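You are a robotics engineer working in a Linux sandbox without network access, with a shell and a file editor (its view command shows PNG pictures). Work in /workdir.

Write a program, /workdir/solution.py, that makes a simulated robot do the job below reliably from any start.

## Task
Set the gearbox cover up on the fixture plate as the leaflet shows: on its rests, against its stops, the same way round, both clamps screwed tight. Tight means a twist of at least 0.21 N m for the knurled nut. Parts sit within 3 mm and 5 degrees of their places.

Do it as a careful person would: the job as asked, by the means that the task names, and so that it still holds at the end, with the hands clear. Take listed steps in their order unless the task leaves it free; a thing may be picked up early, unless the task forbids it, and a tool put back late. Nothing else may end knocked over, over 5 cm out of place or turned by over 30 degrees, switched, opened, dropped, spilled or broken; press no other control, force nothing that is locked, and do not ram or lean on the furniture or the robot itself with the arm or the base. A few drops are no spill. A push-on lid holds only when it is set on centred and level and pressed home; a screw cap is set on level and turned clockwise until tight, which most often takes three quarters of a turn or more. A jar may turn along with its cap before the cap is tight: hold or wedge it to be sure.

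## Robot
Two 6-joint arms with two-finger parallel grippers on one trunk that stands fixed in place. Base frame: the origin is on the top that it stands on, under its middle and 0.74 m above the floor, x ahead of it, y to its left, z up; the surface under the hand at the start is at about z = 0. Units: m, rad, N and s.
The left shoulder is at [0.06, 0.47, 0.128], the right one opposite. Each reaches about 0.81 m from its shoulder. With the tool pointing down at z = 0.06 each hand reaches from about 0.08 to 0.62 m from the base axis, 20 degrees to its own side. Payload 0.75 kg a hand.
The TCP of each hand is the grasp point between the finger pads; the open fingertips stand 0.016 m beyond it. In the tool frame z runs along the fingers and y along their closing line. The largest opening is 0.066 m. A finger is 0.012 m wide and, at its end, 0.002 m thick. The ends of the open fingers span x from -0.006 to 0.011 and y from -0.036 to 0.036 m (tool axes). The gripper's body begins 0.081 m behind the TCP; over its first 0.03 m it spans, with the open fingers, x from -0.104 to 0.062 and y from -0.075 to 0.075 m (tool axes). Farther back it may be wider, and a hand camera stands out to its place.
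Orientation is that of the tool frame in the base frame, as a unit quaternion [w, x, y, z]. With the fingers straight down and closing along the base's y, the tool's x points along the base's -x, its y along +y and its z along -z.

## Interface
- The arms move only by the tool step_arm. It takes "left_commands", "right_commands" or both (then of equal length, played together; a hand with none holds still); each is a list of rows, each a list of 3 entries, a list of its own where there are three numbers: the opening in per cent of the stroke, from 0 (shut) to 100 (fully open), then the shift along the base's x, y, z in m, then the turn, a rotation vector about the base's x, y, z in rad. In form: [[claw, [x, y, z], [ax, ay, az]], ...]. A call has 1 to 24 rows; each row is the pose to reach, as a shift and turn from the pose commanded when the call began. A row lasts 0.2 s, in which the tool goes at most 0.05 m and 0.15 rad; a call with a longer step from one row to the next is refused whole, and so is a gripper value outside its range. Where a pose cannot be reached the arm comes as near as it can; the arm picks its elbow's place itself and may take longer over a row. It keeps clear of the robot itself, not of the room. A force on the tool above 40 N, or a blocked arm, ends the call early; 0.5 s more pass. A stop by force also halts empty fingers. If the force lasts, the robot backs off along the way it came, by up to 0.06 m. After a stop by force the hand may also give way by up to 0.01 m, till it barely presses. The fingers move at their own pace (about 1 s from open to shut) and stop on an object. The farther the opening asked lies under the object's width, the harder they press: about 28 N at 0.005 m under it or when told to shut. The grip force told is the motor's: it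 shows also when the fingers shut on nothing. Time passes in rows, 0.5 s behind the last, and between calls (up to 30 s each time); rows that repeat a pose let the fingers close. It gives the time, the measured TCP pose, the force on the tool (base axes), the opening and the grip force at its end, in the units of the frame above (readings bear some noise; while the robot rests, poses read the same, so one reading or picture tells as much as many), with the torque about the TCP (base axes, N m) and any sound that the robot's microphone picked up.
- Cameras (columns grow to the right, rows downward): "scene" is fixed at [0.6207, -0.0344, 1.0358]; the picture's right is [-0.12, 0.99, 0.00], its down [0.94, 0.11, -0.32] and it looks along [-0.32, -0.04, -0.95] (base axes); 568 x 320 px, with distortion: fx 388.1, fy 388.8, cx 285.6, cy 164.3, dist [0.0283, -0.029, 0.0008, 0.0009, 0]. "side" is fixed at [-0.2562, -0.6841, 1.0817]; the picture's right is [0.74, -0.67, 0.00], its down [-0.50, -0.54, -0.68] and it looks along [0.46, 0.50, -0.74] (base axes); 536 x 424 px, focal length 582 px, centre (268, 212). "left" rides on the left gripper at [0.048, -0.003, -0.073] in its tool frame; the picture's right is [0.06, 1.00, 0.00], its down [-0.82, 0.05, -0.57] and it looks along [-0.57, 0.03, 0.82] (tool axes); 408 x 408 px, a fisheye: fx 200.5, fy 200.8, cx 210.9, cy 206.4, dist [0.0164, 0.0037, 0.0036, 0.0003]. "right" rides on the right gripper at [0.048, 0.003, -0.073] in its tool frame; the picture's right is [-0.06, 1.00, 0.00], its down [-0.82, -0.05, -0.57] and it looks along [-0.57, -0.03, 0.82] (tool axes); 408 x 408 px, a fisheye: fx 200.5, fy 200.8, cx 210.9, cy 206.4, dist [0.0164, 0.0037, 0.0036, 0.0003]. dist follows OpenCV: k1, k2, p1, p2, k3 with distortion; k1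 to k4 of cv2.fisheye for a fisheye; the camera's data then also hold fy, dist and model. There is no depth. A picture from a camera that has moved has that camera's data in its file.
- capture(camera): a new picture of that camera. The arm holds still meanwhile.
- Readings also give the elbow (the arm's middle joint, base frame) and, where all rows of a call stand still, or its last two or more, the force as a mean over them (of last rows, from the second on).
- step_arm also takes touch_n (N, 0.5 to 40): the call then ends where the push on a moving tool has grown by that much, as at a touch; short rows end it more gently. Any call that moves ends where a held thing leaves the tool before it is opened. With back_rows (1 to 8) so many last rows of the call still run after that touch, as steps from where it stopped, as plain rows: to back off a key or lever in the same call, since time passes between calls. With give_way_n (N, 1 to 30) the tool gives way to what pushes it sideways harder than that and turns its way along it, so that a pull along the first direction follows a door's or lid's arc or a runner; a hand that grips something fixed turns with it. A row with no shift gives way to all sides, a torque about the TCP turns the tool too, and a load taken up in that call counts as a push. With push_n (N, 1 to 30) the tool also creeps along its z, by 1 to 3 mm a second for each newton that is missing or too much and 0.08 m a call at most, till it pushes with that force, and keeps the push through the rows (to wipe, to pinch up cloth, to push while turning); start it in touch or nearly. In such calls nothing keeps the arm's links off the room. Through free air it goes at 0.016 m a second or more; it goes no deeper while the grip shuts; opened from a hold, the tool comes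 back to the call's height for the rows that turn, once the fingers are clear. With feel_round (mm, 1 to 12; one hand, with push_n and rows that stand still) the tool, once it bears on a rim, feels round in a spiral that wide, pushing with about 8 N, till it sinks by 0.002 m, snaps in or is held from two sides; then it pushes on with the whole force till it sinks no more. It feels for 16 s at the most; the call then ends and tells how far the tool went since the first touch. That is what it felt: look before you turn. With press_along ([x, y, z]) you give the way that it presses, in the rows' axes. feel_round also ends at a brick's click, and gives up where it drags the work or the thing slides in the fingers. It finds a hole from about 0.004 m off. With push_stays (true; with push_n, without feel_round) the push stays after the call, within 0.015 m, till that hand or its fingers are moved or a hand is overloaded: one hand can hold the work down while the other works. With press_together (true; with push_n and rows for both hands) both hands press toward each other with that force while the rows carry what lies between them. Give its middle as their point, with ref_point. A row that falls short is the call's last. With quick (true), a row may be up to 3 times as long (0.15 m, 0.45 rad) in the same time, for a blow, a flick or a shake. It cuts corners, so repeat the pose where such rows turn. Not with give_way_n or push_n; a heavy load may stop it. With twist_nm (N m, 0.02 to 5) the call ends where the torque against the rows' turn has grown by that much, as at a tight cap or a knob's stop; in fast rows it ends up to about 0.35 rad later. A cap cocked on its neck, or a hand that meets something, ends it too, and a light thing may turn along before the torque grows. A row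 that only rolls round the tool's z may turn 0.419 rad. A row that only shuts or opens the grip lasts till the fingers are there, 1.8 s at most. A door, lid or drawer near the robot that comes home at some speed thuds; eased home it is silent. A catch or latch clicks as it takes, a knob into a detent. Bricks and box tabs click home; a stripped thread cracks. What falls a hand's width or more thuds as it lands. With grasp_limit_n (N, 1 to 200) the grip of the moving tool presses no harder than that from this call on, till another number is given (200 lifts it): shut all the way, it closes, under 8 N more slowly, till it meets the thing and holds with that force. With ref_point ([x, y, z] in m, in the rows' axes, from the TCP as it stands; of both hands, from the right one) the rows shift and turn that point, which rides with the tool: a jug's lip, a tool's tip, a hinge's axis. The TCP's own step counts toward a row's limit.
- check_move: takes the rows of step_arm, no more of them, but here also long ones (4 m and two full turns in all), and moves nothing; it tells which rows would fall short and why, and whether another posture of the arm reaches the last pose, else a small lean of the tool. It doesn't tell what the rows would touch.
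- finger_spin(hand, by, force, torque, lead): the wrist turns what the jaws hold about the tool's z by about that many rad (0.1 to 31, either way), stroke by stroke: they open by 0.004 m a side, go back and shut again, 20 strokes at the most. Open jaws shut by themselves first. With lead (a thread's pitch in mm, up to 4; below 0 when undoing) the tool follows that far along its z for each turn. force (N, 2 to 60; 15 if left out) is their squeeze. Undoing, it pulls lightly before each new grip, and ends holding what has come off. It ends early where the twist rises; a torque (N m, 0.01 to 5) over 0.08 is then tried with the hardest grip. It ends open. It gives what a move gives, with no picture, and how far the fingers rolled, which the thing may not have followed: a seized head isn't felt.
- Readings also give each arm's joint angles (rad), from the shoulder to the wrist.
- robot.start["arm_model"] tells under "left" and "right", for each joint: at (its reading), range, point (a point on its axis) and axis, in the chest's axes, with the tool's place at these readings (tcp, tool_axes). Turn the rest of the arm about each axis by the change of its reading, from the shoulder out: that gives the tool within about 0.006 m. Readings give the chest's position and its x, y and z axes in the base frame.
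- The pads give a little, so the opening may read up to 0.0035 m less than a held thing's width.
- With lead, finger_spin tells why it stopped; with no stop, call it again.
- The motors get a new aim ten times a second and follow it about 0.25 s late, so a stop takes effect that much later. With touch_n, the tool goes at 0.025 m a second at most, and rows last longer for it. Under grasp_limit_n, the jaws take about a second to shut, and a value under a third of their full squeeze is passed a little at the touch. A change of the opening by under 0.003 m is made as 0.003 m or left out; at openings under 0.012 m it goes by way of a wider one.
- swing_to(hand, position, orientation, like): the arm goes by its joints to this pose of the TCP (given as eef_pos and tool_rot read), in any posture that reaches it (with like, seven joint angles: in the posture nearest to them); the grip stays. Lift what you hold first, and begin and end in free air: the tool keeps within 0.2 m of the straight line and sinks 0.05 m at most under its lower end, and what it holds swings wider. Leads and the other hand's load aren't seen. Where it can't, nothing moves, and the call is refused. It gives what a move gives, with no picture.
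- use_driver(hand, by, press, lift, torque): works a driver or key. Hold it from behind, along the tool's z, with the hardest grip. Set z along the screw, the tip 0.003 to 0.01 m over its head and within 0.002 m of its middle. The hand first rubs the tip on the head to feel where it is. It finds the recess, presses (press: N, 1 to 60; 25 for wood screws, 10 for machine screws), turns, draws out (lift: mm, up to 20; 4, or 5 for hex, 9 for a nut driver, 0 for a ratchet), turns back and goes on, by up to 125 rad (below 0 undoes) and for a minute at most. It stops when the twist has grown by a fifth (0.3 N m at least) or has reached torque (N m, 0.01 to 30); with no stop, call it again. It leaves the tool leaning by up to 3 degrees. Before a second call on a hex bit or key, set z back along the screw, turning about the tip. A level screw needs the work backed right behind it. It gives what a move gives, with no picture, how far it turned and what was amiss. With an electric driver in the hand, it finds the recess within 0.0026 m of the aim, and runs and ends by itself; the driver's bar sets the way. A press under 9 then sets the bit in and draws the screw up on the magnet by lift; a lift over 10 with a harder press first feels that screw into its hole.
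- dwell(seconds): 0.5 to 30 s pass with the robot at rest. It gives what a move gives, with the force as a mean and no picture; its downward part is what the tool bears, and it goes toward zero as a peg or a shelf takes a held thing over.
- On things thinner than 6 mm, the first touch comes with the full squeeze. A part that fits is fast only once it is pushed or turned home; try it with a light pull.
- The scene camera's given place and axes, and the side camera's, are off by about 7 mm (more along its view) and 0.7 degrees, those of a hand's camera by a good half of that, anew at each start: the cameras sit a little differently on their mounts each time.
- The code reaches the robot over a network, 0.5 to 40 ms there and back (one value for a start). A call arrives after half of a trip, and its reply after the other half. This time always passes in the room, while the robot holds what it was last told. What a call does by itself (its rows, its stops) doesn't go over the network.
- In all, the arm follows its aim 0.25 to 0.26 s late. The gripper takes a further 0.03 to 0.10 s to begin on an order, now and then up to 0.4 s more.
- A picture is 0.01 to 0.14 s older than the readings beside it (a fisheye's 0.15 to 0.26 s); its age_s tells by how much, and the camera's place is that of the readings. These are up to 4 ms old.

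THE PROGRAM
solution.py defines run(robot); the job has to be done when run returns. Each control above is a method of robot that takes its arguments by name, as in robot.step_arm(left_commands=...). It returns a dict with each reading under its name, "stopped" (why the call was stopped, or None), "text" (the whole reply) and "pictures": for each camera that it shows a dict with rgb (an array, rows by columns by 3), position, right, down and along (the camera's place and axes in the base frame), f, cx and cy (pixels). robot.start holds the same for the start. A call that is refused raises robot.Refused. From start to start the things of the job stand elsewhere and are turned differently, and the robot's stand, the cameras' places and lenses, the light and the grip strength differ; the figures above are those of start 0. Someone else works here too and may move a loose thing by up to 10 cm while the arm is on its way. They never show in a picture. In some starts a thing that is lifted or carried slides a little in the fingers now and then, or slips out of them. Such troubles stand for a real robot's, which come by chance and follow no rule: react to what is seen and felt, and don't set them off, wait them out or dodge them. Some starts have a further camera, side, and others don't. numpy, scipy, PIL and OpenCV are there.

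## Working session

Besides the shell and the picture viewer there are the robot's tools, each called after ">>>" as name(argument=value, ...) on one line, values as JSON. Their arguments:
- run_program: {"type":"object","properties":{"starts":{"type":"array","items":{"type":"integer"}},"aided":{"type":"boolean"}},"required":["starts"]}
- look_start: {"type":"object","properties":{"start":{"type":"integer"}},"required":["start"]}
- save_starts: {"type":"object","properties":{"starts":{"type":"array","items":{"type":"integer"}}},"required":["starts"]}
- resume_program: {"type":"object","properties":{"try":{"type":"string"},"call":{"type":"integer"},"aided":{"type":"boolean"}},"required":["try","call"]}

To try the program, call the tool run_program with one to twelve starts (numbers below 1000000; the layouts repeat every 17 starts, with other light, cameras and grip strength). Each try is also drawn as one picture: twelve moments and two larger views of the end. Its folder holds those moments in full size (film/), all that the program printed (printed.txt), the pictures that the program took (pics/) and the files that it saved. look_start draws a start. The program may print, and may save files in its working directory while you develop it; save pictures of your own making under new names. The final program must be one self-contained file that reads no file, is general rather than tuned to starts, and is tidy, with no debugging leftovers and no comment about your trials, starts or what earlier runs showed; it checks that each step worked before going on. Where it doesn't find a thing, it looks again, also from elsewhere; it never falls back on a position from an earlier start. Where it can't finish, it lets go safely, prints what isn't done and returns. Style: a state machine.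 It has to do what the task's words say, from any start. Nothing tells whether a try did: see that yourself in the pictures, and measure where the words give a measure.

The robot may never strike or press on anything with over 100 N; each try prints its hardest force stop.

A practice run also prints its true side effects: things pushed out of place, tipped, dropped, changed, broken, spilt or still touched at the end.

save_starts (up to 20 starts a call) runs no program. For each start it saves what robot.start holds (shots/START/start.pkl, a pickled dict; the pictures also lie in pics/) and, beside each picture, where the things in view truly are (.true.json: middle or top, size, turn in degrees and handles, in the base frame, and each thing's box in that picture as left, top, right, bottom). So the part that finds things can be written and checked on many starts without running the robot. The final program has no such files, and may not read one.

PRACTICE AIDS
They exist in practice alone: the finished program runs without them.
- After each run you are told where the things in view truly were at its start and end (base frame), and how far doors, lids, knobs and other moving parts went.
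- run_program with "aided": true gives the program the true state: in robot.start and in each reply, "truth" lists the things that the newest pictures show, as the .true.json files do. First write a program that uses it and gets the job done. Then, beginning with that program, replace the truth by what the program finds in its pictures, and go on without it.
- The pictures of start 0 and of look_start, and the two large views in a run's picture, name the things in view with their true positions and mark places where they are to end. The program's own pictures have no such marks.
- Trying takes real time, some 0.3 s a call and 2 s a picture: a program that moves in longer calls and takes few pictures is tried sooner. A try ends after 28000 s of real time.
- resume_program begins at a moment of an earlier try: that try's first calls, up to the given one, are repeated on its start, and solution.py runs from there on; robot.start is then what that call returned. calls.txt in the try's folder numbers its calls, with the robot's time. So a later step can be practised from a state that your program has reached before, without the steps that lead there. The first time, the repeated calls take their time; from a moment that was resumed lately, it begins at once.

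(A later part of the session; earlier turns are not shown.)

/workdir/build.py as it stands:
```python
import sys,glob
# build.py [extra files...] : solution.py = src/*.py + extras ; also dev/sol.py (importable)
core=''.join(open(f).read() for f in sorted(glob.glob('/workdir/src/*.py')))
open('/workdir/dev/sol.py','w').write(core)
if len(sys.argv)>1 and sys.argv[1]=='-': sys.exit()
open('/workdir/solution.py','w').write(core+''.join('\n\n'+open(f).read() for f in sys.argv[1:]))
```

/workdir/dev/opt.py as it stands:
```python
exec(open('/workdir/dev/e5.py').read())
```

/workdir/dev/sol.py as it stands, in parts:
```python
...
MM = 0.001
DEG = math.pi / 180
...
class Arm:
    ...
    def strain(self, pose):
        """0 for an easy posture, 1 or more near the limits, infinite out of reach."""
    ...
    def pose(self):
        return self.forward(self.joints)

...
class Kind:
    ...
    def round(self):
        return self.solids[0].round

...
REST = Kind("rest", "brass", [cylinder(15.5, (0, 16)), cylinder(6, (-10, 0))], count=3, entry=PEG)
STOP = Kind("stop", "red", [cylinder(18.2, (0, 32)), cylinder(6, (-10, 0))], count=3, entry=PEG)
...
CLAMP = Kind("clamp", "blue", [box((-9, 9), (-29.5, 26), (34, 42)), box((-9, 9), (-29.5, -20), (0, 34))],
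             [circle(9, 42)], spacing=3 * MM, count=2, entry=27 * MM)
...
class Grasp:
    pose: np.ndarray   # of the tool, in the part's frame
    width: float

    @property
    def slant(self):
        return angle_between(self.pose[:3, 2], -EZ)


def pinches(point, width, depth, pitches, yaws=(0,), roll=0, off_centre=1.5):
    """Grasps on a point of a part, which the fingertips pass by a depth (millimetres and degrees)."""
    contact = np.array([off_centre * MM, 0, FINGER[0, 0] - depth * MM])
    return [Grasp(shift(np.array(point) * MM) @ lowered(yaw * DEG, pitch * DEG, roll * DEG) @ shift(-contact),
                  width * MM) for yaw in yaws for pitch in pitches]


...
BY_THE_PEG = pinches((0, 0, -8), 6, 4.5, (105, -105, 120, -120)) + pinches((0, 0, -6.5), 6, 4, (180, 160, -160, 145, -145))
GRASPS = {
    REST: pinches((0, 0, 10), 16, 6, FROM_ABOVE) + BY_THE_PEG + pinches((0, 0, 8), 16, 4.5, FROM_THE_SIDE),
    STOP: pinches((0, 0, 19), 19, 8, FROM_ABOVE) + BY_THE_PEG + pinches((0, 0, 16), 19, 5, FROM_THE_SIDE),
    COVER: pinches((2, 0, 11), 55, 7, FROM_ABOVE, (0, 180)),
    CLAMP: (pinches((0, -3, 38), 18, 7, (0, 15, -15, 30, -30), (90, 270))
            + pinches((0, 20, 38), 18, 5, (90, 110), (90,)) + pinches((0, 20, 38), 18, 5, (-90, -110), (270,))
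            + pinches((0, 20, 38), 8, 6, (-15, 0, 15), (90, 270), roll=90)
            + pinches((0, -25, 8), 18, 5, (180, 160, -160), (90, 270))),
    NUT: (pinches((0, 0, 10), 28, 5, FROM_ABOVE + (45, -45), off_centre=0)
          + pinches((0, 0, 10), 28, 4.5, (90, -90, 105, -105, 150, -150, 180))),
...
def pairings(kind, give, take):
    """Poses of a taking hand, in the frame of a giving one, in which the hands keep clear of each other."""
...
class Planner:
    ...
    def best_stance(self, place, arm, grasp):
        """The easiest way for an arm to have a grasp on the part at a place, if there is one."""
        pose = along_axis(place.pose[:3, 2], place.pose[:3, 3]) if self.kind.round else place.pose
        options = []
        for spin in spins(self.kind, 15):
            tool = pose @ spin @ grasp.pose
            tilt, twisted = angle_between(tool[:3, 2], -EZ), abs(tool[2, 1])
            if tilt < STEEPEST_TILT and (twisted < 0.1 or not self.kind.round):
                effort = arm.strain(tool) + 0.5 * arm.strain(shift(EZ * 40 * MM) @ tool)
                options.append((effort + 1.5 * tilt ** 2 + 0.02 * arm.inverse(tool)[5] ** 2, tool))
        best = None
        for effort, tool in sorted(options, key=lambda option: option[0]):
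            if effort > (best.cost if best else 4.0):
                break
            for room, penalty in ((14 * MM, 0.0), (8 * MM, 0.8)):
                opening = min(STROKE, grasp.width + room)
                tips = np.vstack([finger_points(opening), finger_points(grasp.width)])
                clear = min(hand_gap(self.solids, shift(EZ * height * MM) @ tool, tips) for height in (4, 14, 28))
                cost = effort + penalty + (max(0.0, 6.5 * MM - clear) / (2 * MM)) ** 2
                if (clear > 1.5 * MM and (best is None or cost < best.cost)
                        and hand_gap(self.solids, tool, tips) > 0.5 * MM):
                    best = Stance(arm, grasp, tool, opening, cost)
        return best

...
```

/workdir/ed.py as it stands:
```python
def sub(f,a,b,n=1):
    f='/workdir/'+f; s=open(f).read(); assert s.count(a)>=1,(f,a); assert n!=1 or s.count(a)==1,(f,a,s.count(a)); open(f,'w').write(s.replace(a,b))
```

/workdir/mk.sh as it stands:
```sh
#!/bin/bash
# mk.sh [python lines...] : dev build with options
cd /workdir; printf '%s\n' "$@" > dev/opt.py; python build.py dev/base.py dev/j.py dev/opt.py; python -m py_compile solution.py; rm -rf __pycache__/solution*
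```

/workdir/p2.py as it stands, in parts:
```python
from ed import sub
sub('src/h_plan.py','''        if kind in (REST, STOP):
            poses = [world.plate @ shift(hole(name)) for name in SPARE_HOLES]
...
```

```bash
cd /workdir && cat > p3.py <<'EOF'
from ed import sub
sub('src/h_plan.py','''    CLAMP: (pinches((0, -3, 38), 18, 7, (0, 15, -15, 30, -30), (90, 270))
            + pinches((0, 20, 38), 18, 5, (90, 110), (90,)) + pinches((0, 20, 38), 18, 5, (-90, -110), (270,))
            + pinches((0, 20, 38), 8, 6, (-15, 0, 15), (90, 270), roll=90)
''','''    CLAMP: (pinches((0, -3, 38), 18, 7, (0, 15, -15, 30, -30), (90, 270))
            + pinches((0, -13, 38), 18, 7, (0, 15, -15), (90, 270), cost=1.5)
            + pinches((0, 21, 38), 18, 5, (-90, -110), (90,)) + pinches((0, 21, 38), 18, 5, (90, 110), (270,))
            + pinches((0, 20, 38), 8, 6, (-15, 0, 15), (90, 270), roll=90)
''')
sub('src/h_plan.py','''    width: float

    @property
    def slant''','''    width: float
    cost: float = 0.0

    @property
    def slant''')
sub('src/h_plan.py','roll=0, off_centre=1.5):','roll=0, off_centre=1.5, cost=0.0):')
sub('src/h_plan.py','''                  width * MM) for yaw''','''                  width * MM, cost) for yaw''')
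sub('src/h_plan.py','effort = arm.strain(tool) + 0.5','effort = grasp.cost + arm.strain(tool) + 0.5')
EOF
PYTHONPATH=. python p3.py && python build.py - && cd dev && cat > t43.py <<'EOF'
from sol import *
for g in GRASPS[CLAMP]:
    if g.slant>70*DEG: print(np.round(g.pose[:3,2],1),round(g.width*1e3),[sum(bool(pairings(CLAMP,g,t)) for t in GRASPS[CLAMP] if t.slant<20*DEG and t.cost==c) for c in (0,1.5)])
for g in BY_THE_PEG: print(round(g.slant/DEG),[sum(bool(pairings(K,g,t)) for t in GRASPS[K] if t.slant<20*DEG) for K in(REST,STOP)],end='; ')
EOF
python t43.py
```

```text
[-0. -1. -0.] 18 [5, 5]
[-0.  -0.9  0.3] 18 [6, 6]
[-0. -1.  0.] 18 [4, 5]
[-0.  -0.9  0.3] 18 [6, 6]
[-1.  0. -0.] 8 [1, 2]
[-1.  0. -0.] 8 [0, 4]
[-1.  0. -0.] 8 [0, 2]
[ 1. -0. -0.] 8 [0, 2]
[ 1. -0. -0.] 8 [0, 4]
[ 1. -0. -0.] 8 [1, 2]
[0. 0. 1.] 18 [6, 6]
[0.  0.3 0.9] 18 [6, 6]
[-0.  -0.3  0.9] 18 [6, 6]
[0. 0. 1.] 18 [6, 6]
[-0.  -0.3  0.9] 18 [6, 6]
[0.  0.3 0.9] 18 [6, 6]
105 [5, 5]; 105 [5, 5]; 120 [5, 5]; 120 [5, 5]; 180 [5, 5]; 160 [5, 5]; 160 [5, 5]; 145 [5, 5]; 145 [5, 5]; 
```

```bash
cd /workdir && cat > p4.py <<'EOF'
from ed import sub
sub('src/h_plan.py','pinches((0, 20, 38), 8, 6, (-15, 0, 15), (90, 270), roll=90)','pinches((0, 20, 38), 8, 6, (0,), (70, 90, 110, 250, 270, 290), roll=90)')
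EOF
PYTHONPATH=. python p4.py && python build.py - && cd dev && python t43.py | head -12; cat rp.py; ls ../runs | tail -20
```

```text
[-0. -1. -0.] 18 [5, 5]
[-0.  -0.9  0.3] 18 [6, 6]
[-0. -1.  0.] 18 [4, 5]
[-0.  -0.9  0.3] 18 [6, 6]
[-0.9  0.3 -0. ] 8 [0, 0]
[-1.  0. -0.] 8 [0, 4]
[-0.9 -0.3 -0. ] 8 [4, 4]
[ 0.9 -0.3 -0. ] 8 [4, 4]
[ 1. -0. -0.] 8 [0, 4]
[ 0.9  0.3 -0. ] 8 [0, 0]
[0. 0. 1.] 18 [6, 6]
[0.  0.3 0.9] 18 [6, 6]
# offline replay helpers for Job runs
import sol,glob,pickle,os,time
exec(open('/workdir/dev/base.py').read(),sol.__dict__)
from sol import *
from ld import FA,entries,show,draw
class NoRobot:
    start=None;Refused=Exception
def last(s): return os.path.basename(sorted(glob.glob(f'/workdir/runs/*_start{s}'))[-1])
def job_at(pat):
    j=restore(pat,Counted(NoRobot()));return j
def mk(e):
    a=FA(e['arm'],e['nominal'],e['offset'],e['mount'],e['width'],e['foot']);a.cast=e['cast']
    a.joints=e['joints'] if 'joints' in e else a.nominal_joints(picture_pose(e['pic'])@inv(e['nominal'])); a.opening=e.get('opening',a.opening)
    v=View(dict(e['pic'],rgb=cv2.imdecode(np.frombuffer(e['png'],np.uint8),1)),a);v.truth=e['truth'];v.tag=e['tag'];v.call=e['call'];v.arm=a
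    return v
def views(run,lo=0,hi=1e9,tag=None): return [mk(e) for e in entries(run) if lo<e['call']<=hi and (tag is None or e['tag']==tag)]
def brief(p): return '%s(%d,%d,%d t%.0f s%.2f)'%(p.kind.name,*(p.middle*1e3),p.tilt/DEG,p.score)
020_start15
021_start1
021_start15
021_start2
021_start7
022_start2
023_start2
024_start0
024_start10
024_start11
024_start12
024_start13
024_start14
024_start3
024_start4
024_start5
024_start6
024_start8
024_start9
025_start6
```

```bash
cd /workdir && ./mk.sh "UNTIL=lambda j:j.setbacks>=9" && cat lg.sh
```

```text
#!/bin/bash
# lg.sh run : short log
cd /workdir/runs; for r in "$@"; do for d in $r*; do echo "== $d"; cat $d/printed.txt | cut -c1-200 | head -20; grep -E "^#|feel|in place False" $d/log.txt | grep -vE "^#[0-9]+ (CARRY|CHECK|PUT|PICK|CHOOSE) [0-9]" | sed -E 's/ [0-9]+s cpu//' | cut -c1-${W:-130}; done; done
```

>>> run_program(starts=[0,5,6,10,12,16,19,24,26,28,31,35], aided=true)

```text
start 0: the program ran to its end; ended at 1549 s after 725 calls; force stops 0; side effects: none; picture: runs/026_start0/film.png
truly, at the start (base frame, m): fixture plate middle [0.342, -0.09, 0.054], turned -90.0 degrees; rest button middle [0.327, 0.085, 0.026], turned -90.0 degrees; rest button middle [0.422, 0.331, 0.008], turned 5.0 degrees; rest button middle [0.376, 0.24, 0.025], turned -126.0 degrees; stop post middle [0.473, -0.146, 0.033], turned 104.0 degrees; stop post middle [0.415, 0.164, 0.033], turned -68.0 degrees; stop post middle [0.564, 0.188, 0.009], turned 89.0 degrees; cast gearbox cover middle [0.472, 0.14, 0.025], turned 93.0 degrees; heel clamp middle [0.43, -0.28, 0.041], turned -90.0 degrees; heel clamp middle [0.43, -0.36, 0.041], turned -90.0 degrees; knurled nut middle [0.501, -0.34, 0.02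], turned 93.0 degrees; knurled nut middle [0.359, -0.454, 0.013], turned 177.0 degrees; measuring fixture kit board middle [0.372, -0.09, 0.012], turned -90.0 degrees; clamp holder middle [0.432, -0.32, 0.036], turned -90.0 degrees; red banana plug middle [0.252, 0.295, 0.006], turned -90.0 degrees; red test lead middle [0.406, 0.316, 0.003]
truly, at the end (base frame, m): fixture plate middle [0.342, -0.09, 0.054], turned -90.0 degrees; rest button middle [0.329, -0.04, 0.037], turned -15.0 degrees; rest button middle [0.354, -0.091, 0.037], turned -45.0 degrees; rest button middle [0.329, -0.141, 0.037], turned 164.0 degrees; stop post middle [0.38, -0.04, 0.045], turned 145.0 degrees; stop post middle [0.355, -0.014, 0.046], turned -76.0 degrees; stop post middle [0.38, -0.14, 0.045], turned -42.0 degrees; cast gearbox cover middle [0.343, -0.088, 0.063], turned -90.0 degrees; heel clamp middle [0.303, -0.04, 0.055], turned -91.0 degrees; heel clamp middle [0.302, -0.141, 0.055], turned -90.0 degrees; knurled nut middle [0.305, -0.04, 0.083], turned 55.0 degrees; knurled nut middle [0.304, -0.14, 0.083], turned -177.0 degrees; yellow banana plug middle [0.252, 0.38, 0.006], turned -90.0 degrees; red banana plug middle [0.259, 0.335, 0.006], turned -89.0 degrees; yellow banana plug middle [0.252, 0.42, 0.006], turned -90.0 degrees; red banana plug middle [0.252, 0.295, 0.006], turned -90.0 degrees

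start 5: the program ran to its end; ended at 1347 s after 693 calls; force stops 0; side effects: none; picture: runs/026_start5/film.png
truly, at the start (base frame, m): fixture plate middle [0.374, -0.04, 0.054], turned -14.0 degrees; rest button middle [0.412, 0.211, 0.025], turned -161.0 degrees; rest button middle [0.359, 0.187, 0.025], turned -78.0 degrees; rest button middle [0.327, 0.245, 0.026], turned -90.0 degrees; stop post middle [0.363, 0.121, 0.021], turned -112.0 degrees; stop post middle [0.456, 0.301, 0.033], turned 75.0 degrees; stop post middle [0.402, 0.295, 0.033], turned -37.0 degrees; cast gearbox cover middle [0.472, 0.19, 0.025], turned 93.0 degrees; heel clamp middle [0.43, -0.23, 0.041], turned -90.0 degrees; heel clamp middle [0.43, -0.31, 0.041], turned -90.0 degrees; knurled nut middle [0.509, -0.349, 0.02], turned 139.0 degrees; knurled nut middle [0.349, -0.342, 0.02], turned -107.0 degrees; measuring fixture kit board middle [0.372, -0.04, 0.012], turned -90.0 degrees; clamp holder middle [0.432, -0.27, 0.036], turned -90.0 degrees; red banana plug middle [0.252, 0.345, 0.006], turned -90.0 degrees; red banana plug middle [0.252, 0.385, 0.006], turned -90.0 degrees
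truly, at the end (base frame, m): fixture plate middle [0.374, -0.04, 0.054], turned -14.0 degrees; rest button middle [0.42, -0.064, 0.037], turned -176.0 degrees; rest button middle [0.323, -0.041, 0.037], turned -136.0 degrees; rest button middle [0.377, -0.028, 0.037], turned -164.0 degrees; stop post middle [0.431, -0.015, 0.045], turned 122.0 degrees; stop post middle [0.334, 0.008, 0.045], turned -26.0 degrees; stop post middle [0.304, -0.01, 0.045], turned -1.0 degrees; cast gearbox cover middle [0.373, -0.039, 0.063], turned -14.0 degrees; heel clamp middle [0.317, -0.067, 0.055], turned -14.0 degrees; heel clamp middle [0.413, -0.09, 0.055], turned -14.0 degrees; knurled nut middle [0.317, -0.065, 0.083], turned 136.0 degrees; knurled nut middle [0.414, -0.088, 0.083], turned -159.0 degrees; red banana plug middle [0.252, 0.385, 0.006], turned -90.0 degrees; red banana plug middle [0.252, 0.345, 0.006], turned -90.0 degrees; yellow banana plug middle [0.252, 0.43, 0.006], turned -90.0 degrees; black banana plug middle [0.252, -0.425, 0.006], turned -90.0 degrees

start 6: the program ran to its end; ended at 2292 s after 972 calls; force stops 0; side effects: none; picture: runs/026_start6/film.png
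truly, at the start (base frame, m): fixture plate middle [0.375, -0.067, 0.054], turned -23.0 degrees; rest button middle [0.375, 0.164, 0.02], turned 157.0 degrees; rest button middle [0.385, 0.248, 0.025], turned 117.0 degrees; rest button middle [0.47, 0.252, 0.025], turned -160.0 degrees; stop post middle [0.363, 0.076, 0.021], turned -41.0 degrees; stop post middle [0.427, 0.241, 0.033], turned -100.0 degrees; stop post middle [0.351, 0.227, 0.021], turned 145.0 degrees; cast gearbox cover middle [0.472, 0.14, 0.025], turned 93.0 degrees; heel clamp middle [0.43, -0.28, 0.041], turned -90.0 degrees; heel clamp middle [0.43, -0.36, 0.041], turned -90.0 degrees; knurled nut middle [0.322, -0.28, 0.02], turned -90.0 degrees; knurled nut middle [0.353, -0.344, 0.02], turned 156.0 degrees; measuring fixture kit board middle [0.372, -0.09, 0.012], turned -90.0 degrees; red banana plug middle [0.252, 0.295, 0.006], turned -90.0 degrees; red test lead middle [0.406, 0.315, 0.003]; red banana plug middle [0.252, 0.335, 0.006], turned -90.0 degrees
truly, at the end (base frame, m): fixture plate middle [0.375, -0.067, 0.054], turned -23.0 degrees; rest button middle [0.416, -0.098, 0.037], turned -122.0 degrees; rest button middle [0.38, -0.055, 0.037], turned 27.0 degrees; rest button middle [0.324, -0.059, 0.037], turned -143.0 degrees; stop post middle [0.436, -0.051, 0.045], turned 105.0 degrees; stop post middle [0.311, -0.027, 0.045], turned -130.0 degrees; stop post middle [0.344, -0.012, 0.046], turned -38.0 degrees; cast gearbox cover middle [0.376, -0.066, 0.063], turned -23.0 degrees; heel clamp middle [0.313, -0.084, 0.055], turned -22.0 degrees; heel clamp middle [0.406, -0.123, 0.055], turned -23.0 degrees; knurled nut middle [0.314, -0.082, 0.083], turned -154.0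 degrees; knurled nut middle [0.338, -0.105, 0.042], turned -13.0 degrees; black banana plug middle [0.252, -0.475, 0.006], turned -90.0 degrees; measuring fixture kit board middle [0.372, -0.09, 0.012], turned -90.0 degrees; black banana plug middle [0.252, -0.515, 0.006], turned -90.0 degrees; clamp holder middle [0.432, -0.321, 0.036], turned -90.0 degrees
PICK: the fingers missed the stop
PICK: the fingers missed the stop
CHECK: the nut is not where it was put
INSPECT: the nut is not where it seemed to be
SURVEY: the left arm cannot follow a planned way
SURVEY: the left arm cannot follow a planned way
SURVEY: the left arm cannot follow a planned way
SURVEY: the left arm cannot follow a planned way

start 10: the program ran to its end; ended at 2391 s after 1036 calls; force stops 0; side effects: none; picture: runs/026_start10/film.png
truly, at the start (base frame, m): fixture plate middle [0.342, -0.09, 0.054], turned -90.0 degrees; rest button middle [0.405, 0.207, 0.025], turned -116.0 degrees; rest button middle [0.363, 0.162, 0.025], turned -72.0 degrees; rest button middle [0.384, 0.269, 0.013], turned 164.0 degrees; stop post middle [0.497, -0.076, 0.033], turned 44.0 degrees; stop post middle [0.322, 0.216, 0.033], turned -121.0 degrees; stop post middle [0.484, 0.245, 0.033], turned 143.0 degrees; cast gearbox cover middle [0.472, 0.14, 0.025], turned 93.0 degrees; heel clamp middle [0.43, -0.28, 0.041], turned -90.0 degrees; heel clamp middle [0.43, -0.36, 0.041], turned -90.0 degrees; knurled nut middle [0.45, -0.449, 0.013], turned 121.0 degrees; knurled nut middle [0.363, -0.455, 0.013], turned -5.0 degrees; measuring fixture kit board middle [0.372, -0.09, 0.012], turned -90.0 degrees; clamp holder middle [0.432, -0.32, 0.036], turned -90.0 degrees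; red banana plug middle [0.252, 0.295, 0.006], turned -90.0 degrees; leaflet middle [0.644, -0.034, 0.133], turned -90.0 degrees
truly, at the end (base frame, m): fixture plate middle [0.342, -0.09, 0.054], turned -90.0 degrees; stop post middle [0.38, -0.14, 0.045], turned 46.0 degrees; stop post middle [0.38, -0.04, 0.045], turned -76.0 degrees; stop post middle [0.355, -0.014, 0.046], turned 104.0 degrees; cast gearbox cover middle [0.343, -0.088, 0.063], turned -90.0 degrees; heel clamp middle [0.303, -0.04, 0.055], turned -90.0 degrees; heel clamp middle [0.302, -0.141, 0.055], turned -90.0 degrees; knurled nut middle [0.305, -0.04, 0.083], turned 167.0 degrees; knurled nut middle [0.304, -0.14, 0.083], turned -43.0 degrees; yellow banana plug middle [0.252, 0.38, 0.006], turned -90.0 degrees; red banana plug middle [0.252, 0.335, 0.006], turned -90.0 degrees; yellow banana plug middle [0.252, 0.42, 0.006], turned -90.0 degrees; red banana plug middle [0.252, 0.295, 0.006], turned -90.0 degrees; black banana plug middle [0.252, -0.475, 0.006], turned -90.0 degrees; black banana plug middle [0.252, -0.515, 0.006], turned -90.0 degrees; yellow test lead middle [0.406, 0.4, 0.003]
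INSPECT: the nut is not where it seemed to be
INSPECT: the nut is not where it seemed to be
INSPECT: the nut is not where it seemed to be

start 12: the program ran to its end; ended at 1682 s after 807 calls; force stops 0; side effects: none; picture: runs/026_start12/film.png
truly, at the start (base frame, m): fixture plate middle [0.342, -0.09, 0.054], turned -90.0 degrees; rest button middle [0.439, 0.272, 0.013], turned -69.0 degrees; rest button middle [0.373, 0.254, 0.025], turned -127.0 degrees; rest button middle [0.593, 0.203, 0.013], turned 83.0 degrees; stop post middle [0.345, 0.129, 0.022], turned -59.0 degrees; stop post middle [0.39, 0.215, 0.033], turned -9.0 degrees; stop post middle [0.335, 0.241, 0.033], turned -124.0 degrees; cast gearbox cover middle [0.472, 0.14, 0.025], turned 93.0 degrees; heel clamp middle [0.43, -0.28, 0.041], turned -90.0 degrees; heel clamp middle [0.43, -0.36, 0.041], turned -90.0 degrees; knurled nut middle [0.321, -0.306, 0.02], turned -95.0 degrees; knurled nut middle [0.504, -0.403, 0.02], turned 83.0 degrees; measuring fixture kit board middle [0.372, -0.09, 0.012], turned -90.0 degrees; red banana plug middle [0.252, 0.295, 0.006], turned -90.0 degrees; red test lead middle [0.406, 0.315, 0.003]; clamp holder middle [0.432, -0.32, 0.036], turned -90.0 degrees
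truly, at the end (base frame, m): fixture plate middle [0.342, -0.09, 0.054], turned -90.0 degrees; rest button middle [0.33, -0.04, 0.037], turned -159.0 degrees; rest button middle [0.329, -0.14, 0.037], turned 146.0 degrees; rest button middle [0.354, -0.09, 0.037], turned 51.0 degrees; stop post middle [0.38, -0.14, 0.045], turned 125.0 degrees; stop post middle [0.354, -0.014, 0.046], turned -15.0 degrees; stop post middle [0.38, -0.04, 0.045], turned -76.0 degrees; cast gearbox cover middle [0.343, -0.088, 0.063], turned -90.0 degrees; heel clamp middle [0.304, -0.14, 0.055], turned -90.0 degrees; heel clamp middle [0.302, -0.039, 0.055], turned -90.0 degrees; knurled nut middle [0.305, -0.04, 0.083], turned -150.0 degrees; knurled nut middle [0.305, -0.14, 0.083], turned 28.0 degrees; yellow banana plug middle [0.252, 0.38, 0.006], turned -90.0 degrees; red banana plug middle [0.252, 0.335, 0.006], turned -90.0 degrees; yellow banana plug middle [0.252, 0.42, 0.006], turned -90.0 degrees; red banana plug middle [0.252, 0.295, 0.006], turned -90.0 degrees
PICK: something is in the way of the left hand

start 16: the program ran to its end; ended at 1701 s after 618 calls; force stops 0; side effects: none; picture: runs/026_start16/film.png
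truly, at the start (base frame, m): fixture plate middle [0.292, -0.09, 0.054], turned -90.0 degrees; rest button middle [0.269, 0.1, 0.025], turned 8.0 degrees; rest button middle [0.446, 0.243, 0.025], turned -155.0 degrees; rest button middle [0.299, 0.244, 0.025], turned -62.0 degrees; stop post middle [0.448, -0.129, 0.033], turned 155.0 degrees; stop post middle [0.363, 0.169, 0.022], turned 111.0 degrees; stop post middle [0.315, 0.157, 0.021], turned 114.0 degrees; cast gearbox cover middle [0.422, 0.14, 0.025], turned 93.0 degrees; heel clamp middle [0.38, -0.28, 0.041], turned -90.0 degrees; heel clamp middle [0.38, -0.36, 0.041], turned -90.0 degrees; knurled nut middle [0.272, -0.28, 0.02], turned -90.0 degrees; knurled nut middle [0.275, -0.449, 0.013], turned 1.0 degrees; measuring fixture kit board middle [0.322, -0.09, 0.012], turned -90.0 degrees; clamp holder middle [0.382, -0.32, 0.036], turned -90.0 degrees; leaflet middle [0.589, -0.05, 0.133], turned -90.0 degrees; red test lead middle [0.356, 0.315, 0.003]
truly, at the end (base frame, m): fixture plate middle [0.292, -0.09, 0.054], turned -90.0 degrees; rest button middle [0.28, -0.14, 0.037], turned 74.0 degrees; rest button middle [0.436, 0.187, 0.038], turned 163.0 degrees; rest button middle [0.28, -0.04, 0.037], turned -15.0 degrees; stop post middle [0.448, -0.129, 0.033], turned 155.0 degrees; stop post middle [0.363, 0.169, 0.022], turned 111.0 degrees; stop post middle [0.315, 0.157, 0.021], turned 114.0 degrees; cast gearbox cover middle [0.422, 0.14, 0.025], turned 93.0 degrees; heel clamp middle [0.38, -0.28, 0.041], turned -90.0 degrees; heel clamp middle [0.38, -0.36, 0.041], turned -90.0 degrees; knurled nut middle [0.272, -0.28, 0.02], turned -90.0 degrees; knurled nut middle [0.276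, -0.449, 0.013], turned 2.0 degrees; measuring fixture kit board middle [0.322, -0.09, 0.012], turned -90.0 degrees; black banana plug middle [0.202, -0.475, 0.006], turned -90.0 degrees; clamp holder middle [0.382, -0.32, 0.036], turned -90.0 degrees; black banana plug middle [0.202, -0.515, 0.006], turned -90.0 degrees
PUT: the left arm was stopped: stopped in row 8 (left hand): the held thing left the tool; the commanded pose is now the measured one
CHOOSE: no rest is in sight
CHOOSE: no rest is in sight
INSPECT: the rest is not where it seemed to be
SURVEY: the left arm cannot follow a planned way
SURVEY: the left arm cannot follow a planned way
SURVEY: the left arm cannot follow a planned way
SURVEY: the left arm cannot follow a planned way
SURVEY: the left arm cannot follow a planned way

start 19: the program ran to its end; ended at 3300 s after 1265 calls; force stops 0; side effects: none; picture: runs/026_start19/film.png
truly, at the start (base frame, m): fixture plate middle [0.292, -0.09, 0.054], turned -90.0 degrees; rest button middle [0.31, 0.208, 0.02], turned 66.0 degrees; rest button middle [0.294, 0.243, 0.025], turned 81.0 degrees; rest button middle [0.373, 0.253, 0.025], turned 48.0 degrees; stop post middle [0.43, -0.048, 0.033], turned 140.0 degrees; stop post middle [0.449, 0.24, 0.033], turned -163.0 degrees; stop post middle [0.515, 0.199, 0.009], turned 90.0 degrees; cast gearbox cover middle [0.422, 0.14, 0.025], turned 93.0 degrees; heel clamp middle [0.38, -0.28, 0.041], turned -90.0 degrees; heel clamp middle [0.38, -0.36, 0.041], turned -90.0 degrees; knurled nut middle [0.291, -0.397, 0.02], turned 130.0 degrees; knurled nut middle [0.36, -0.456, 0.013], turned 32.0 degrees; measuring fixture kit board middle [0.322, -0.09, 0.012],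 turned -90.0 degrees; clamp holder middle [0.382, -0.32, 0.036], turned -90.0 degrees; red test lead middle [0.356, 0.315, 0.003]; red banana plug middle [0.202, 0.295, 0.006], turned -90.0 degrees
truly, at the end (base frame, m): fixture plate middle [0.292, -0.09, 0.054], turned -90.0 degrees; rest button middle [0.28, -0.14, 0.037], turned -24.0 degrees; rest button middle [0.279, -0.04, 0.037], turned 78.0 degrees; stop post middle [0.33, -0.04, 0.045], turned 155.0 degrees; stop post middle [0.305, -0.014, 0.046], turned 104.0 degrees; stop post middle [0.33, -0.14, 0.045], turned -56.0 degrees; cast gearbox cover middle [0.293, -0.088, 0.063], turned -90.0 degrees; heel clamp middle [0.252, -0.14, 0.055], turned -90.0 degrees; heel clamp middle [0.252, -0.041, 0.055], turned -90.0 degrees; knurled nut middle [0.255, -0.04, 0.083], turned 81.0 degrees; knurled nut middle [0.36, -0.456, 0.013], turned 32.0 degrees; clamp holder middle [0.382, -0.32, 0.036], turned -90.0 degrees; black test lead middle [0.356, -0.495, 0.003]; red banana plug middle [0.202, 0.335, 0.006], turned -90.0 degrees; red banana plug middle [0.202, 0.295, 0.006], turned -90.0 degrees; yellow test lead middle [0.356, 0.4, 0.003]
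INSPECT: the nut is not where it seemed to be
INSPECT: the nut is not where it seemed to be
INSPECT: the nut is not where it seemed to be
INSPECT: the nut is not where it seemed to be
INSPECT: the nut is not where it seemed to be
INSPECT: the nut is not where it seemed to be
INSPECT: the nut is not where it seemed to be
INSPECT: the nut is not where it seemed to be
INSPECT: the nut is not where it seemed to be

start 24: the program ran to its end; ended at 1340 s after 698 calls; force stops 0; side effects: none; picture: runs/026_start24/film.png
truly, at the start (base frame, m): fixture plate middle [0.336, -0.098, 0.054], turned -2.0 degrees; rest button middle [0.304, 0.18, 0.025], turned 178.0 degrees; rest button middle [0.277, 0.14, 0.026], turned -90.0 degrees; rest button middle [0.37, 0.235, 0.025], turned 48.0 degrees; stop post middle [0.334, 0.022, 0.033], turned 61.0 degrees; stop post middle [0.41, 0.252, 0.033], turned 25.0 degrees; stop post middle [0.309, 0.213, 0.033], turned 105.0 degrees; cast gearbox cover middle [0.422, 0.14, 0.025], turned 93.0 degrees; heel clamp middle [0.38, -0.28, 0.041], turned -90.0 degrees; heel clamp middle [0.38, -0.36, 0.041], turned -90.0 degrees; knurled nut middle [0.381, -0.425, 0.02], turned 8.0 degrees; knurled nut middle [0.466, -0.351, 0.02], turned 97.0 degrees; measuring fixture kit board middle [0.322, -0.09, 0.012], turned -90.0 degrees; clamp holder middle [0.382, -0.32, 0.036], turned -90.0 degrees; red test lead middle [0.356, 0.315, 0.003]; red banana plug middle [0.202, 0.295, 0.006], turned -90.0 degrees
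truly, at the end (base frame, m): fixture plate middle [0.336, -0.098, 0.054], turned -2.0 degrees; rest button middle [0.286, -0.109, 0.037], turned 50.0 degrees; rest button middle [0.385, -0.113, 0.037], turned -75.0 degrees; stop post middle [0.261, -0.083, 0.045], turned 57.0 degrees; stop post middle [0.387, -0.062, 0.045], turned -47.0 degrees; stop post middle [0.287, -0.059, 0.045], turned 32.0 degrees; cast gearbox cover middle [0.335, -0.097, 0.063], turned -2.0 degrees; heel clamp middle [0.385, -0.139, 0.055], turned -2.0 degrees; heel clamp middle [0.285, -0.136, 0.055], turned -2.0 degrees; knurled nut middle [0.285, -0.134, 0.083], turned 15.0 degrees; knurled nut middle [0.385, -0.137, 0.083], turned 26.0 degrees; red banana plug middle [0.202, 0.335, 0.006], turned -90.0 degrees; yellow banana plug middle [0.202, 0.38, 0.006], turned -90.0 degrees; red banana plug middle [0.202, 0.295, 0.006], turned -90.0 degrees; yellow banana plug middle [0.202, 0.42, 0.006], turned -90.0 degrees; black banana plug middle [0.202, -0.475, 0.006], turned -90.0 degrees

start 26: the program ran to its end; ended at 1688 s after 819 calls; force stops 0; side effects: none; picture: runs/026_start26/film.png
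truly, at the start (base frame, m): fixture plate middle [0.342, -0.04, 0.054], turned -90.0 degrees; rest button middle [0.334, 0.158, 0.02], turned -163.0 degrees; rest button middle [0.476, 0.283, 0.025], turned -48.0 degrees; rest button middle [0.604, 0.251, 0.008], turned -122.0 degrees; stop post middle [0.477, -0.061, 0.033], turned -21.0 degrees; stop post middle [0.322, 0.223, 0.033], turned 75.0 degrees; stop post middle [0.433, 0.321, 0.021], turned -156.0 degrees; cast gearbox cover middle [0.472, 0.19, 0.025], turned 93.0 degrees; heel clamp middle [0.43, -0.23, 0.041], turned -90.0 degrees; heel clamp middle [0.43, -0.31, 0.041], turned -90.0 degrees; knurled nut middle [0.391, -0.399, 0.013], turned 89.0 degrees; knurled nut middle [0.356, -0.307, 0.02], turned -42.0 degrees; measuring fixture kit board middle [0.372, -0.04, 0.012], turned -90.0 degrees; red banana plug middle [0.252, 0.345, 0.006], turned -90.0 degrees; red test lead middle [0.406, 0.365, 0.003]; red banana plug middle [0.252, 0.385, 0.006], turned -90.0 degrees
truly, at the end (base frame, m): fixture plate middle [0.342, -0.04, 0.054], turned -90.0 degrees; rest button middle [0.33, -0.09, 0.037], turned -56.0 degrees; stop post middle [0.38, -0.09, 0.045], turned -18.0 degrees; stop post middle [0.38, 0.01, 0.045], turned 105.0 degrees; stop post middle [0.354, 0.036, 0.046], turned 165.0 degrees; cast gearbox cover middle [0.343, -0.038, 0.063], turned -91.0 degrees; heel clamp middle [0.303, 0.01, 0.055], turned -91.0 degrees; heel clamp middle [0.303, -0.09, 0.055], turned -91.0 degrees; knurled nut middle [0.305, -0.09, 0.083], turned 161.0 degrees; knurled nut middle [0.305, 0.01, 0.083], turned -114.0 degrees; red banana plug middle [0.252, 0.345, 0.006], turned -90.0 degrees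; red banana plug middle [0.252, 0.385, 0.006], turned -90.0 degrees; yellow banana plug middle [0.252, 0.43, 0.006], turned -90.0 degrees; black banana plug middle [0.252, -0.425, 0.006], turned -90.0 degrees; black banana plug middle [0.252, -0.465, 0.006], turned -90.0 degrees; yellow banana plug middle [0.252, 0.47, 0.006], turned -90.0 degrees
INSPECT: the nut is not where it seemed to be

start 28: the program ran to its end; ended at 1446 s after 726 calls; force stops 0; side effects: none; picture: runs/026_start28/film.png
truly, at the start (base frame, m): fixture plate middle [0.292, -0.09, 0.054], turned -90.0 degrees; rest button middle [0.291, 0.231, 0.025], turned 27.0 degrees; rest button middle [0.308, 0.157, 0.025], turned 111.0 degrees; rest button middle [0.375, 0.313, 0.013], turned -177.0 degrees; stop post middle [0.283, -0.239, 0.033], turned 31.0 degrees; stop post middle [0.409, 0.248, 0.033], turned 97.0 degrees; stop post middle [0.317, 0.195, 0.033], turned 3.0 degrees; cast gearbox cover middle [0.422, 0.14, 0.025], turned 93.0 degrees; heel clamp middle [0.38, -0.28, 0.041], turned -90.0 degrees; heel clamp middle [0.38, -0.36, 0.041], turned -90.0 degrees; knurled nut middle [0.297, -0.39, 0.02], turned -30.0 degrees; knurled nut middle [0.401, -0.414, 0.02], turned -93.0 degrees; measuring fixture kit board middle [0.322, -0.09, 0.012], turned -90.0 degrees; clamp holder middle [0.382, -0.32, 0.036], turned -90.0 degrees; red test lead middle [0.356, 0.315, 0.003]; leaflet middle [0.589, -0.05, 0.133], turned -90.0 degrees
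truly, at the end (base frame, m): fixture plate middle [0.292, -0.091, 0.054], turned -90.0 degrees; rest button middle [0.279, -0.141, 0.037], turned -59.0 degrees; rest button middle [0.28, -0.041, 0.037], turned -9.0 degrees; rest button middle [0.304, -0.091, 0.037], turned -45.0 degrees; stop post middle [0.304, -0.014, 0.046], turned 45.0 degrees; stop post middle [0.33, -0.041, 0.045], turned 69.0 degrees; stop post middle [0.33, -0.141, 0.045], turned -42.0 degrees; cast gearbox cover middle [0.293, -0.088, 0.063], turned -90.0 degrees; heel clamp middle [0.253, -0.14, 0.055], turned -90.0 degrees; heel clamp middle [0.253, -0.041, 0.055], turned -90.0 degrees; knurled nut middle [0.255, -0.141, 0.083], turned -17.0 degrees; knurled nut middle [0.254, -0.041, 0.083], turned -138.0 degrees; yellow banana plug middle [0.202, 0.38, 0.006], turned -90.0 degrees; red banana plug middle [0.202, 0.335, 0.006], turned -90.0 degrees; yellow banana plug middle [0.202, 0.42, 0.006], turned -90.0 degrees; red banana plug middle [0.202, 0.295, 0.006], turned -90.0 degrees
PICK: the right arm was stopped: stopped in row 6 (right hand): the held thing left the tool; the commanded pose is now the measured one

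start 31: the program ran to its end; ended at 1722 s after 825 calls; force stops 0; side effects: none; picture: runs/026_start31/film.png
truly, at the start (base frame, m): fixture plate middle [0.292, -0.09, 0.054], turned -90.0 degrees; rest button middle [0.296, 0.147, 0.025], turned 101.0 degrees; rest button middle [0.428, 0.251, 0.025], turned -62.0 degrees; rest button middle [0.327, 0.228, 0.025], turned 7.0 degrees; stop post middle [0.404, -0.169, 0.033], turned 131.0 degrees; stop post middle [0.492, 0.202, 0.021], turned 34.0 degrees; stop post middle [0.304, 0.181, 0.033], turned -103.0 degrees; cast gearbox cover middle [0.422, 0.14, 0.025], turned 93.0 degrees; heel clamp middle [0.38, -0.28, 0.041], turned -90.0 degrees; heel clamp middle [0.38, -0.36, 0.041], turned -90.0 degrees; knurled nut middle [0.347, -0.449, 0.012], turned -57.0 degrees; knurled nut middle [0.31, -0.338, 0.02], turned -77.0 degrees; measuring fixture kit board middle [0.322, -0.09, 0.012], turned -90.0 degrees; red test lead middle [0.356, 0.315, 0.003]; red banana plug middle [0.202, 0.295, 0.006], turned -90.0 degrees; red banana plug middle [0.202, 0.335, 0.006], turned -90.0 degrees
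truly, at the end (base frame, m): fixture plate middle [0.292, -0.09, 0.054], turned -90.0 degrees; rest button middle [0.28, -0.041, 0.037], turned -5.0 degrees; rest button middle [0.28, -0.141, 0.037], turned 177.0 degrees; rest button middle [0.304, -0.091, 0.037], turned -131.0 degrees; stop post middle [0.33, -0.04, 0.045], turned 172.0 degrees; stop post middle [0.304, -0.014, 0.046], turned -15.0 degrees; stop post middle [0.33, -0.14, 0.045], turned -145.0 degrees; cast gearbox cover middle [0.293, -0.088, 0.063], turned -90.0 degrees; heel clamp middle [0.253, -0.04, 0.055], turned -90.0 degrees; heel clamp middle [0.253, -0.14, 0.055], turned -90.0 degrees; knurled nut middle [0.255, -0.14, 0.083], turned -74.0 degrees; knurled nut middle [0.255, -0.04, 0.083], turned -136.0 degrees; yellow banana plug middle [0.202, 0.38, 0.006], turned -90.0 degrees; red banana plug middle [0.202, 0.335, 0.006], turned -90.0 degrees; yellow banana plug middle [0.202, 0.42, 0.006], turned -90.0 degrees; red banana plug middle [0.202, 0.295, 0.006], turned -90.0 degrees
INSPECT: the nut is not where it seemed to be

start 35: the program ran to its end; ended at 1322 s after 650 calls; force stops 0; side effects: none; picture: runs/026_start35/film.png
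truly, at the start (base frame, m): fixture plate middle [0.342, -0.04, 0.054], turned -90.0 degrees; rest button middle [0.378, 0.213, 0.02], turned -22.0 degrees; rest button middle [0.327, 0.19, 0.026], turned -90.0 degrees; rest button middle [0.327, 0.16, 0.025], turned -76.0 degrees; stop post middle [0.457, -0.033, 0.033], turned 34.0 degrees; stop post middle [0.342, 0.233, 0.033], turned 41.0 degrees; stop post middle [0.404, 0.307, 0.033], turned 70.0 degrees; cast gearbox cover middle [0.472, 0.19, 0.025], turned 93.0 degrees; heel clamp middle [0.43, -0.23, 0.041], turned -90.0 degrees; heel clamp middle [0.43, -0.31, 0.041], turned -90.0 degrees; knurled nut middle [0.322, -0.32, 0.02], turned -11.0 degrees; knurled nut middle [0.392, -0.379, 0.02], turned -27.0 degrees; measuring fixture kit board middle [0.372, -0.04, 0.012], turned -90.0 degrees; clamp holder middle [0.432, -0.27, 0.036], turned -90.0 degrees; red banana plug middle [0.252, 0.345, 0.006], turned -90.0 degrees; red test lead middle [0.406, 0.365, 0.003]
truly, at the end (base frame, m): fixture plate middle [0.342, -0.04, 0.054], turned -90.0 degrees; rest button middle [0.355, -0.04, 0.037], turned 138.0 degrees; rest button middle [0.33, -0.09, 0.037], turned 136.0 degrees; rest button middle [0.329, 0.01, 0.037], turned 167.0 degrees; stop post middle [0.38, -0.09, 0.045], turned 48.0 degrees; stop post middle [0.354, 0.036, 0.046], turned 14.0 degrees; stop post middle [0.38, 0.01, 0.045], turned 45.0 degrees; cast gearbox cover middle [0.343, -0.038, 0.063], turned -90.0 degrees; heel clamp middle [0.303, -0.09, 0.055], turned -90.0 degrees; heel clamp middle [0.303, 0.01, 0.055], turned -90.0 degrees; knurled nut middle [0.305, -0.09, 0.083], turned -91.0 degrees; knurled nut middle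 [0.305, 0.01, 0.083], turned -42.0 degrees; red banana plug middle [0.252, 0.345, 0.006], turned -90.0 degrees; red banana plug middle [0.252, 0.385, 0.006], turned -90.0 degrees; black banana plug middle [0.252, -0.425, 0.006], turned -90.0 degrees; yellow banana plug middle [0.252, 0.43, 0.006], turned -90.0 degrees
```

```bash
cd /workdir; W=200 ./lg.sh 026_start16 | tail -32; W=170 ./lg.sh 026_start6 | tail -32
```

```text
SURVEY: the left arm cannot follow a planned way
SURVEY: the left arm cannot follow a planned way
SURVEY: the left arm cannot follow a planned way
SURVEY: the left arm cannot follow a planned way
#0 CALIBRATE t=116 [1.2, -0.0, 0.0, 0.0, 0.0, 0.5]
#54 SURVEY t=180 cover(422,144,21 t0 s0.69) clamp(384,-356,58 t0 s0.82) clamp(383,-276,58 t0 s0.79) stop(319,161,24 t81 s0.72) stop(367,173,21 t91 s0.69) stop(450,-124,38 t0 s0.64) rest(445,246,29 t0 
#80 INSPECT t=230 rest at C3 <- rest(445,246,29 t0 s0.82) L0>L0 site 0.7 err[0.5, -0.4, -0.6] t0/0
#99 PUT SETBACK t=257 
#100 RECOVER t=271 
#106 SURVEY t=351 cover(422,143,20 t0 s0.65) clamp(383,-276,58 t0 s0.90) clamp(384,-356,58 t0 s0.77) stop(450,-124,38 t0 s0.78) stop(367,173,21 t91 s0.66) stop(319,162,21 t90 s0.63) rest(298,246,30 t0
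#138 INSPECT t=392 rest at C3 <- rest(298,246,29 t0 s0.81) L0>L0 site 0.7 err[0.5, 0.0, -0.2] t0/0
#172 INSPECT t=476 rest at C7 <- rest(269,101,30 t0 s0.66) R16>R16 site 1.6 err[0.4, -0.2, 0.5] t0/0
    #203+2 feel_round 
#211 INSPECT t=557 rest at D5 <- rest(204,416,9 t68 s0.47) L30>L30 site 4.5 err[-232.1, 231.2, -30.4] t68/90
#220 CHOOSE SETBACK t=557 rest at D5 <- rest(204,416,9 t68 s0.47) L30>L30 site 4.5
#220 RECOVER t=578 
#226 SURVEY t=713 cover(422,143,20 t0 s0.73) clamp(384,-356,58 t0 s0.79) clamp(383,-276,58 t0 s0.66) stop(450,-124,38 t0 s0.80) stop(319,161,21 t89 s0.71) stop(368,173,21 t88 s0.71) rest(206,420,9 t10
#280 INSPECT t=766 rest at D5 <- rest(206,420,9 t104 s0.41) L105>R0 site 2.5 err[-222.1, 231.2, -27.4] t104/90
#288 CHOOSE SETBACK t=766 rest at D5 <- rest(206,420,9 t104 s0.41) L105>R0 site 2.5
#288 RECOVER t=785 
#292 SURVEY t=890 cover(422,143,20 t0 s0.71) clamp(384,-356,58 t0 s0.78) clamp(383,-276,58 t0 s0.78) stop(450,-124,38 t0 s0.82) stop(367,173,21 t91 s0.67) stop(319,161,21 t89 s0.67) rest(204,379,9 t71
#341 INSPECT SETBACK t=940 rest at D5 <- rest(204,379,9 t71 s0.32) None err[-224.9, 192.2, -30.0] t71/90
#349 RECOVER t=955 
#353 SURVEY SETBACK t=1094 cover(422,143,20 t0 s0.71) clamp(384,-356,58 t0 s0.78) clamp(383,-276,58 t0 s0.78) stop(450,-124,38 t0 s0.82) stop(367,173,21 t91 s0.67) stop(319,161,21 t89 s0.67) nut(280,-
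#402 RECOVER t=1107 
#407 SURVEY SETBACK t=1246 cover(422,143,20 t0 s0.71) clamp(384,-356,58 t0 s0.78) clamp(383,-276,58 t0 s0.78) stop(450,-124,38 t0 s0.82) stop(367,173,21 t91 s0.67) stop(319,161,21 t89 s0.67) nut(280,-
#456 RECOVER t=1259 
#461 SURVEY SETBACK t=1397 cover(422,143,20 t0 s0.71) clamp(384,-356,58 t0 s0.78) clamp(383,-276,58 t0 s0.78) stop(450,-124,38 t0 s0.82) stop(367,173,21 t91 s0.67) stop(319,161,21 t89 s0.67) nut(280,-
#510 RECOVER t=1410 
#515 SURVEY SETBACK t=1549 cover(422,143,20 t0 s0.71) clamp(384,-356,58 t0 s0.78) clamp(383,-276,58 t0 s0.78) stop(450,-124,38 t0 s0.82) stop(367,173,21 t91 s0.67) stop(319,161,21 t89 s0.67) nut(280,-
#564 RECOVER t=1562 
#569 SURVEY SETBACK t=1701 cover(422,143,20 t0 s0.71) clamp(384,-356,58 t0 s0.78) clamp(383,-276,58 t0 s0.78) stop(450,-124,38 t0 s0.82) stop(367,173,21 t91 s0.67) stop(319,161,21 t89 s0.67) nut(280,-
#278 PICK SETBACK t=708 
#287 RECOVER t=720 
#292 SURVEY t=783 cover(475,144,20 t0 s0.77) clamp(440,-274,58 t0 s0.70) clamp(442,-354,58 t0 s0.66) stop(364,76,22 t86 s0.66) stop(357,235,21 t89 s0.66) nut(364,-339,22 
#321 INSPECT t=831 stop at E3 <- stop(357,235,20 t92 s0.69) L105>R8 site 2.9 err[2.9, 0.5, 0.1] t92/90
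#336 HAND_OVER t=892 
#366 INSPECT t=940 stop at E7 <- stop(364,76,21 t90 s0.73) None err[1.3, 1.0, 0.2] t90/90
#385 LAY_DOWN SETBACK t=985 
#390 INSPECT t=1002 stop at E7 <- stop(257,94,19 t91 s0.73) L105>R8 site 3.2 err[0.9, 1.3, -1.1] t91/90
#406 HAND_OVER t=1061 
#436 INSPECT t=1110 cover <- cover(476,145,20 t0 s0.78) L0>L0 stage[237.0, 72.9, 21.0] 2.6 err[1.8, -0.8, -0.1] t0/0
#498 INSPECT t=1218 clamp at B3 <- clamp(440,-274,58 t0 s0.80) R0>R0 site 0.5 err[-0.7, 0.5, 0.4] t0/0
#529 INSPECT t=1273 clamp at B7 <- clamp(441,-355,58 t0 s0.82) R0>R0 site 0.4 err[-1.4, 0.5, 0.0] t0/0
#556 INSPECT t=1328 nut at B3 <- nut(364,-339,22 t0 s0.74) R0>R0 site 0.0 err[-0.5, 0.7, -0.4] t0/0
    #586+2 feel_round 
    #594 in place False 0.20 [-2.3, 2.9, 0.0] tilt 0.0 
    #598 in place False 0.15 [-0.4, 2.2, -0.0] tilt 0.0 
#592 CHECK SETBACK t=1390 
#598 RECOVER t=1395 
#600 SURVEY t=1456 nut(332,-276,22 t0 s0.70) nut(272,-510,14 t61 s0.72)
#629 INSPECT t=1482 nut at B3 <- nut(332,-276,22 t0 s0.74) R0>R0 site 0.0 err[-0.6, 0.7, -0.2] t0/0
#663 TIGHTEN t=1666 
#749 INSPECT t=1683 nut at B7 <- nut(272,-510,14 t61 s0.72) R30>R30 stage[238.2, -7.1, 22.0] 2.9 err[-80.8, -405.0, -29.1] t61/0
#756 INSPECT t=1709 nut at B7 <- nut(321,-432,25 t96 s0.49) R105>L0 stage[237.9, 12.9, 22.0] 4.6 err[-31.0, -328.1, -16.2] t96/0
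#762 INSPECT SETBACK t=1734 nut at B7 <- nut(391,-333,24 t43 s0.49) R16>R16 stage[238.2, -7.1, 22.0] 2.5 err[39.7, -232.7, -19.6] t43/0
#770 RECOVER t=1741 
#772 SURVEY SETBACK t=1870 nut(295,-415,23 t41 s0.36)
#819 RECOVER t=1882 
#823 SURVEY SETBACK t=2010 nut(295,-415,23 t41 s0.36)
#870 RECOVER t=2022 
#874 SURVEY SETBACK t=2151 nut(295,-415,23 t41 s0.36)
#921 RECOVER t=2163 
#925 SURVEY SETBACK t=2292 nut(295,-415,23 t41 s0.36)
```

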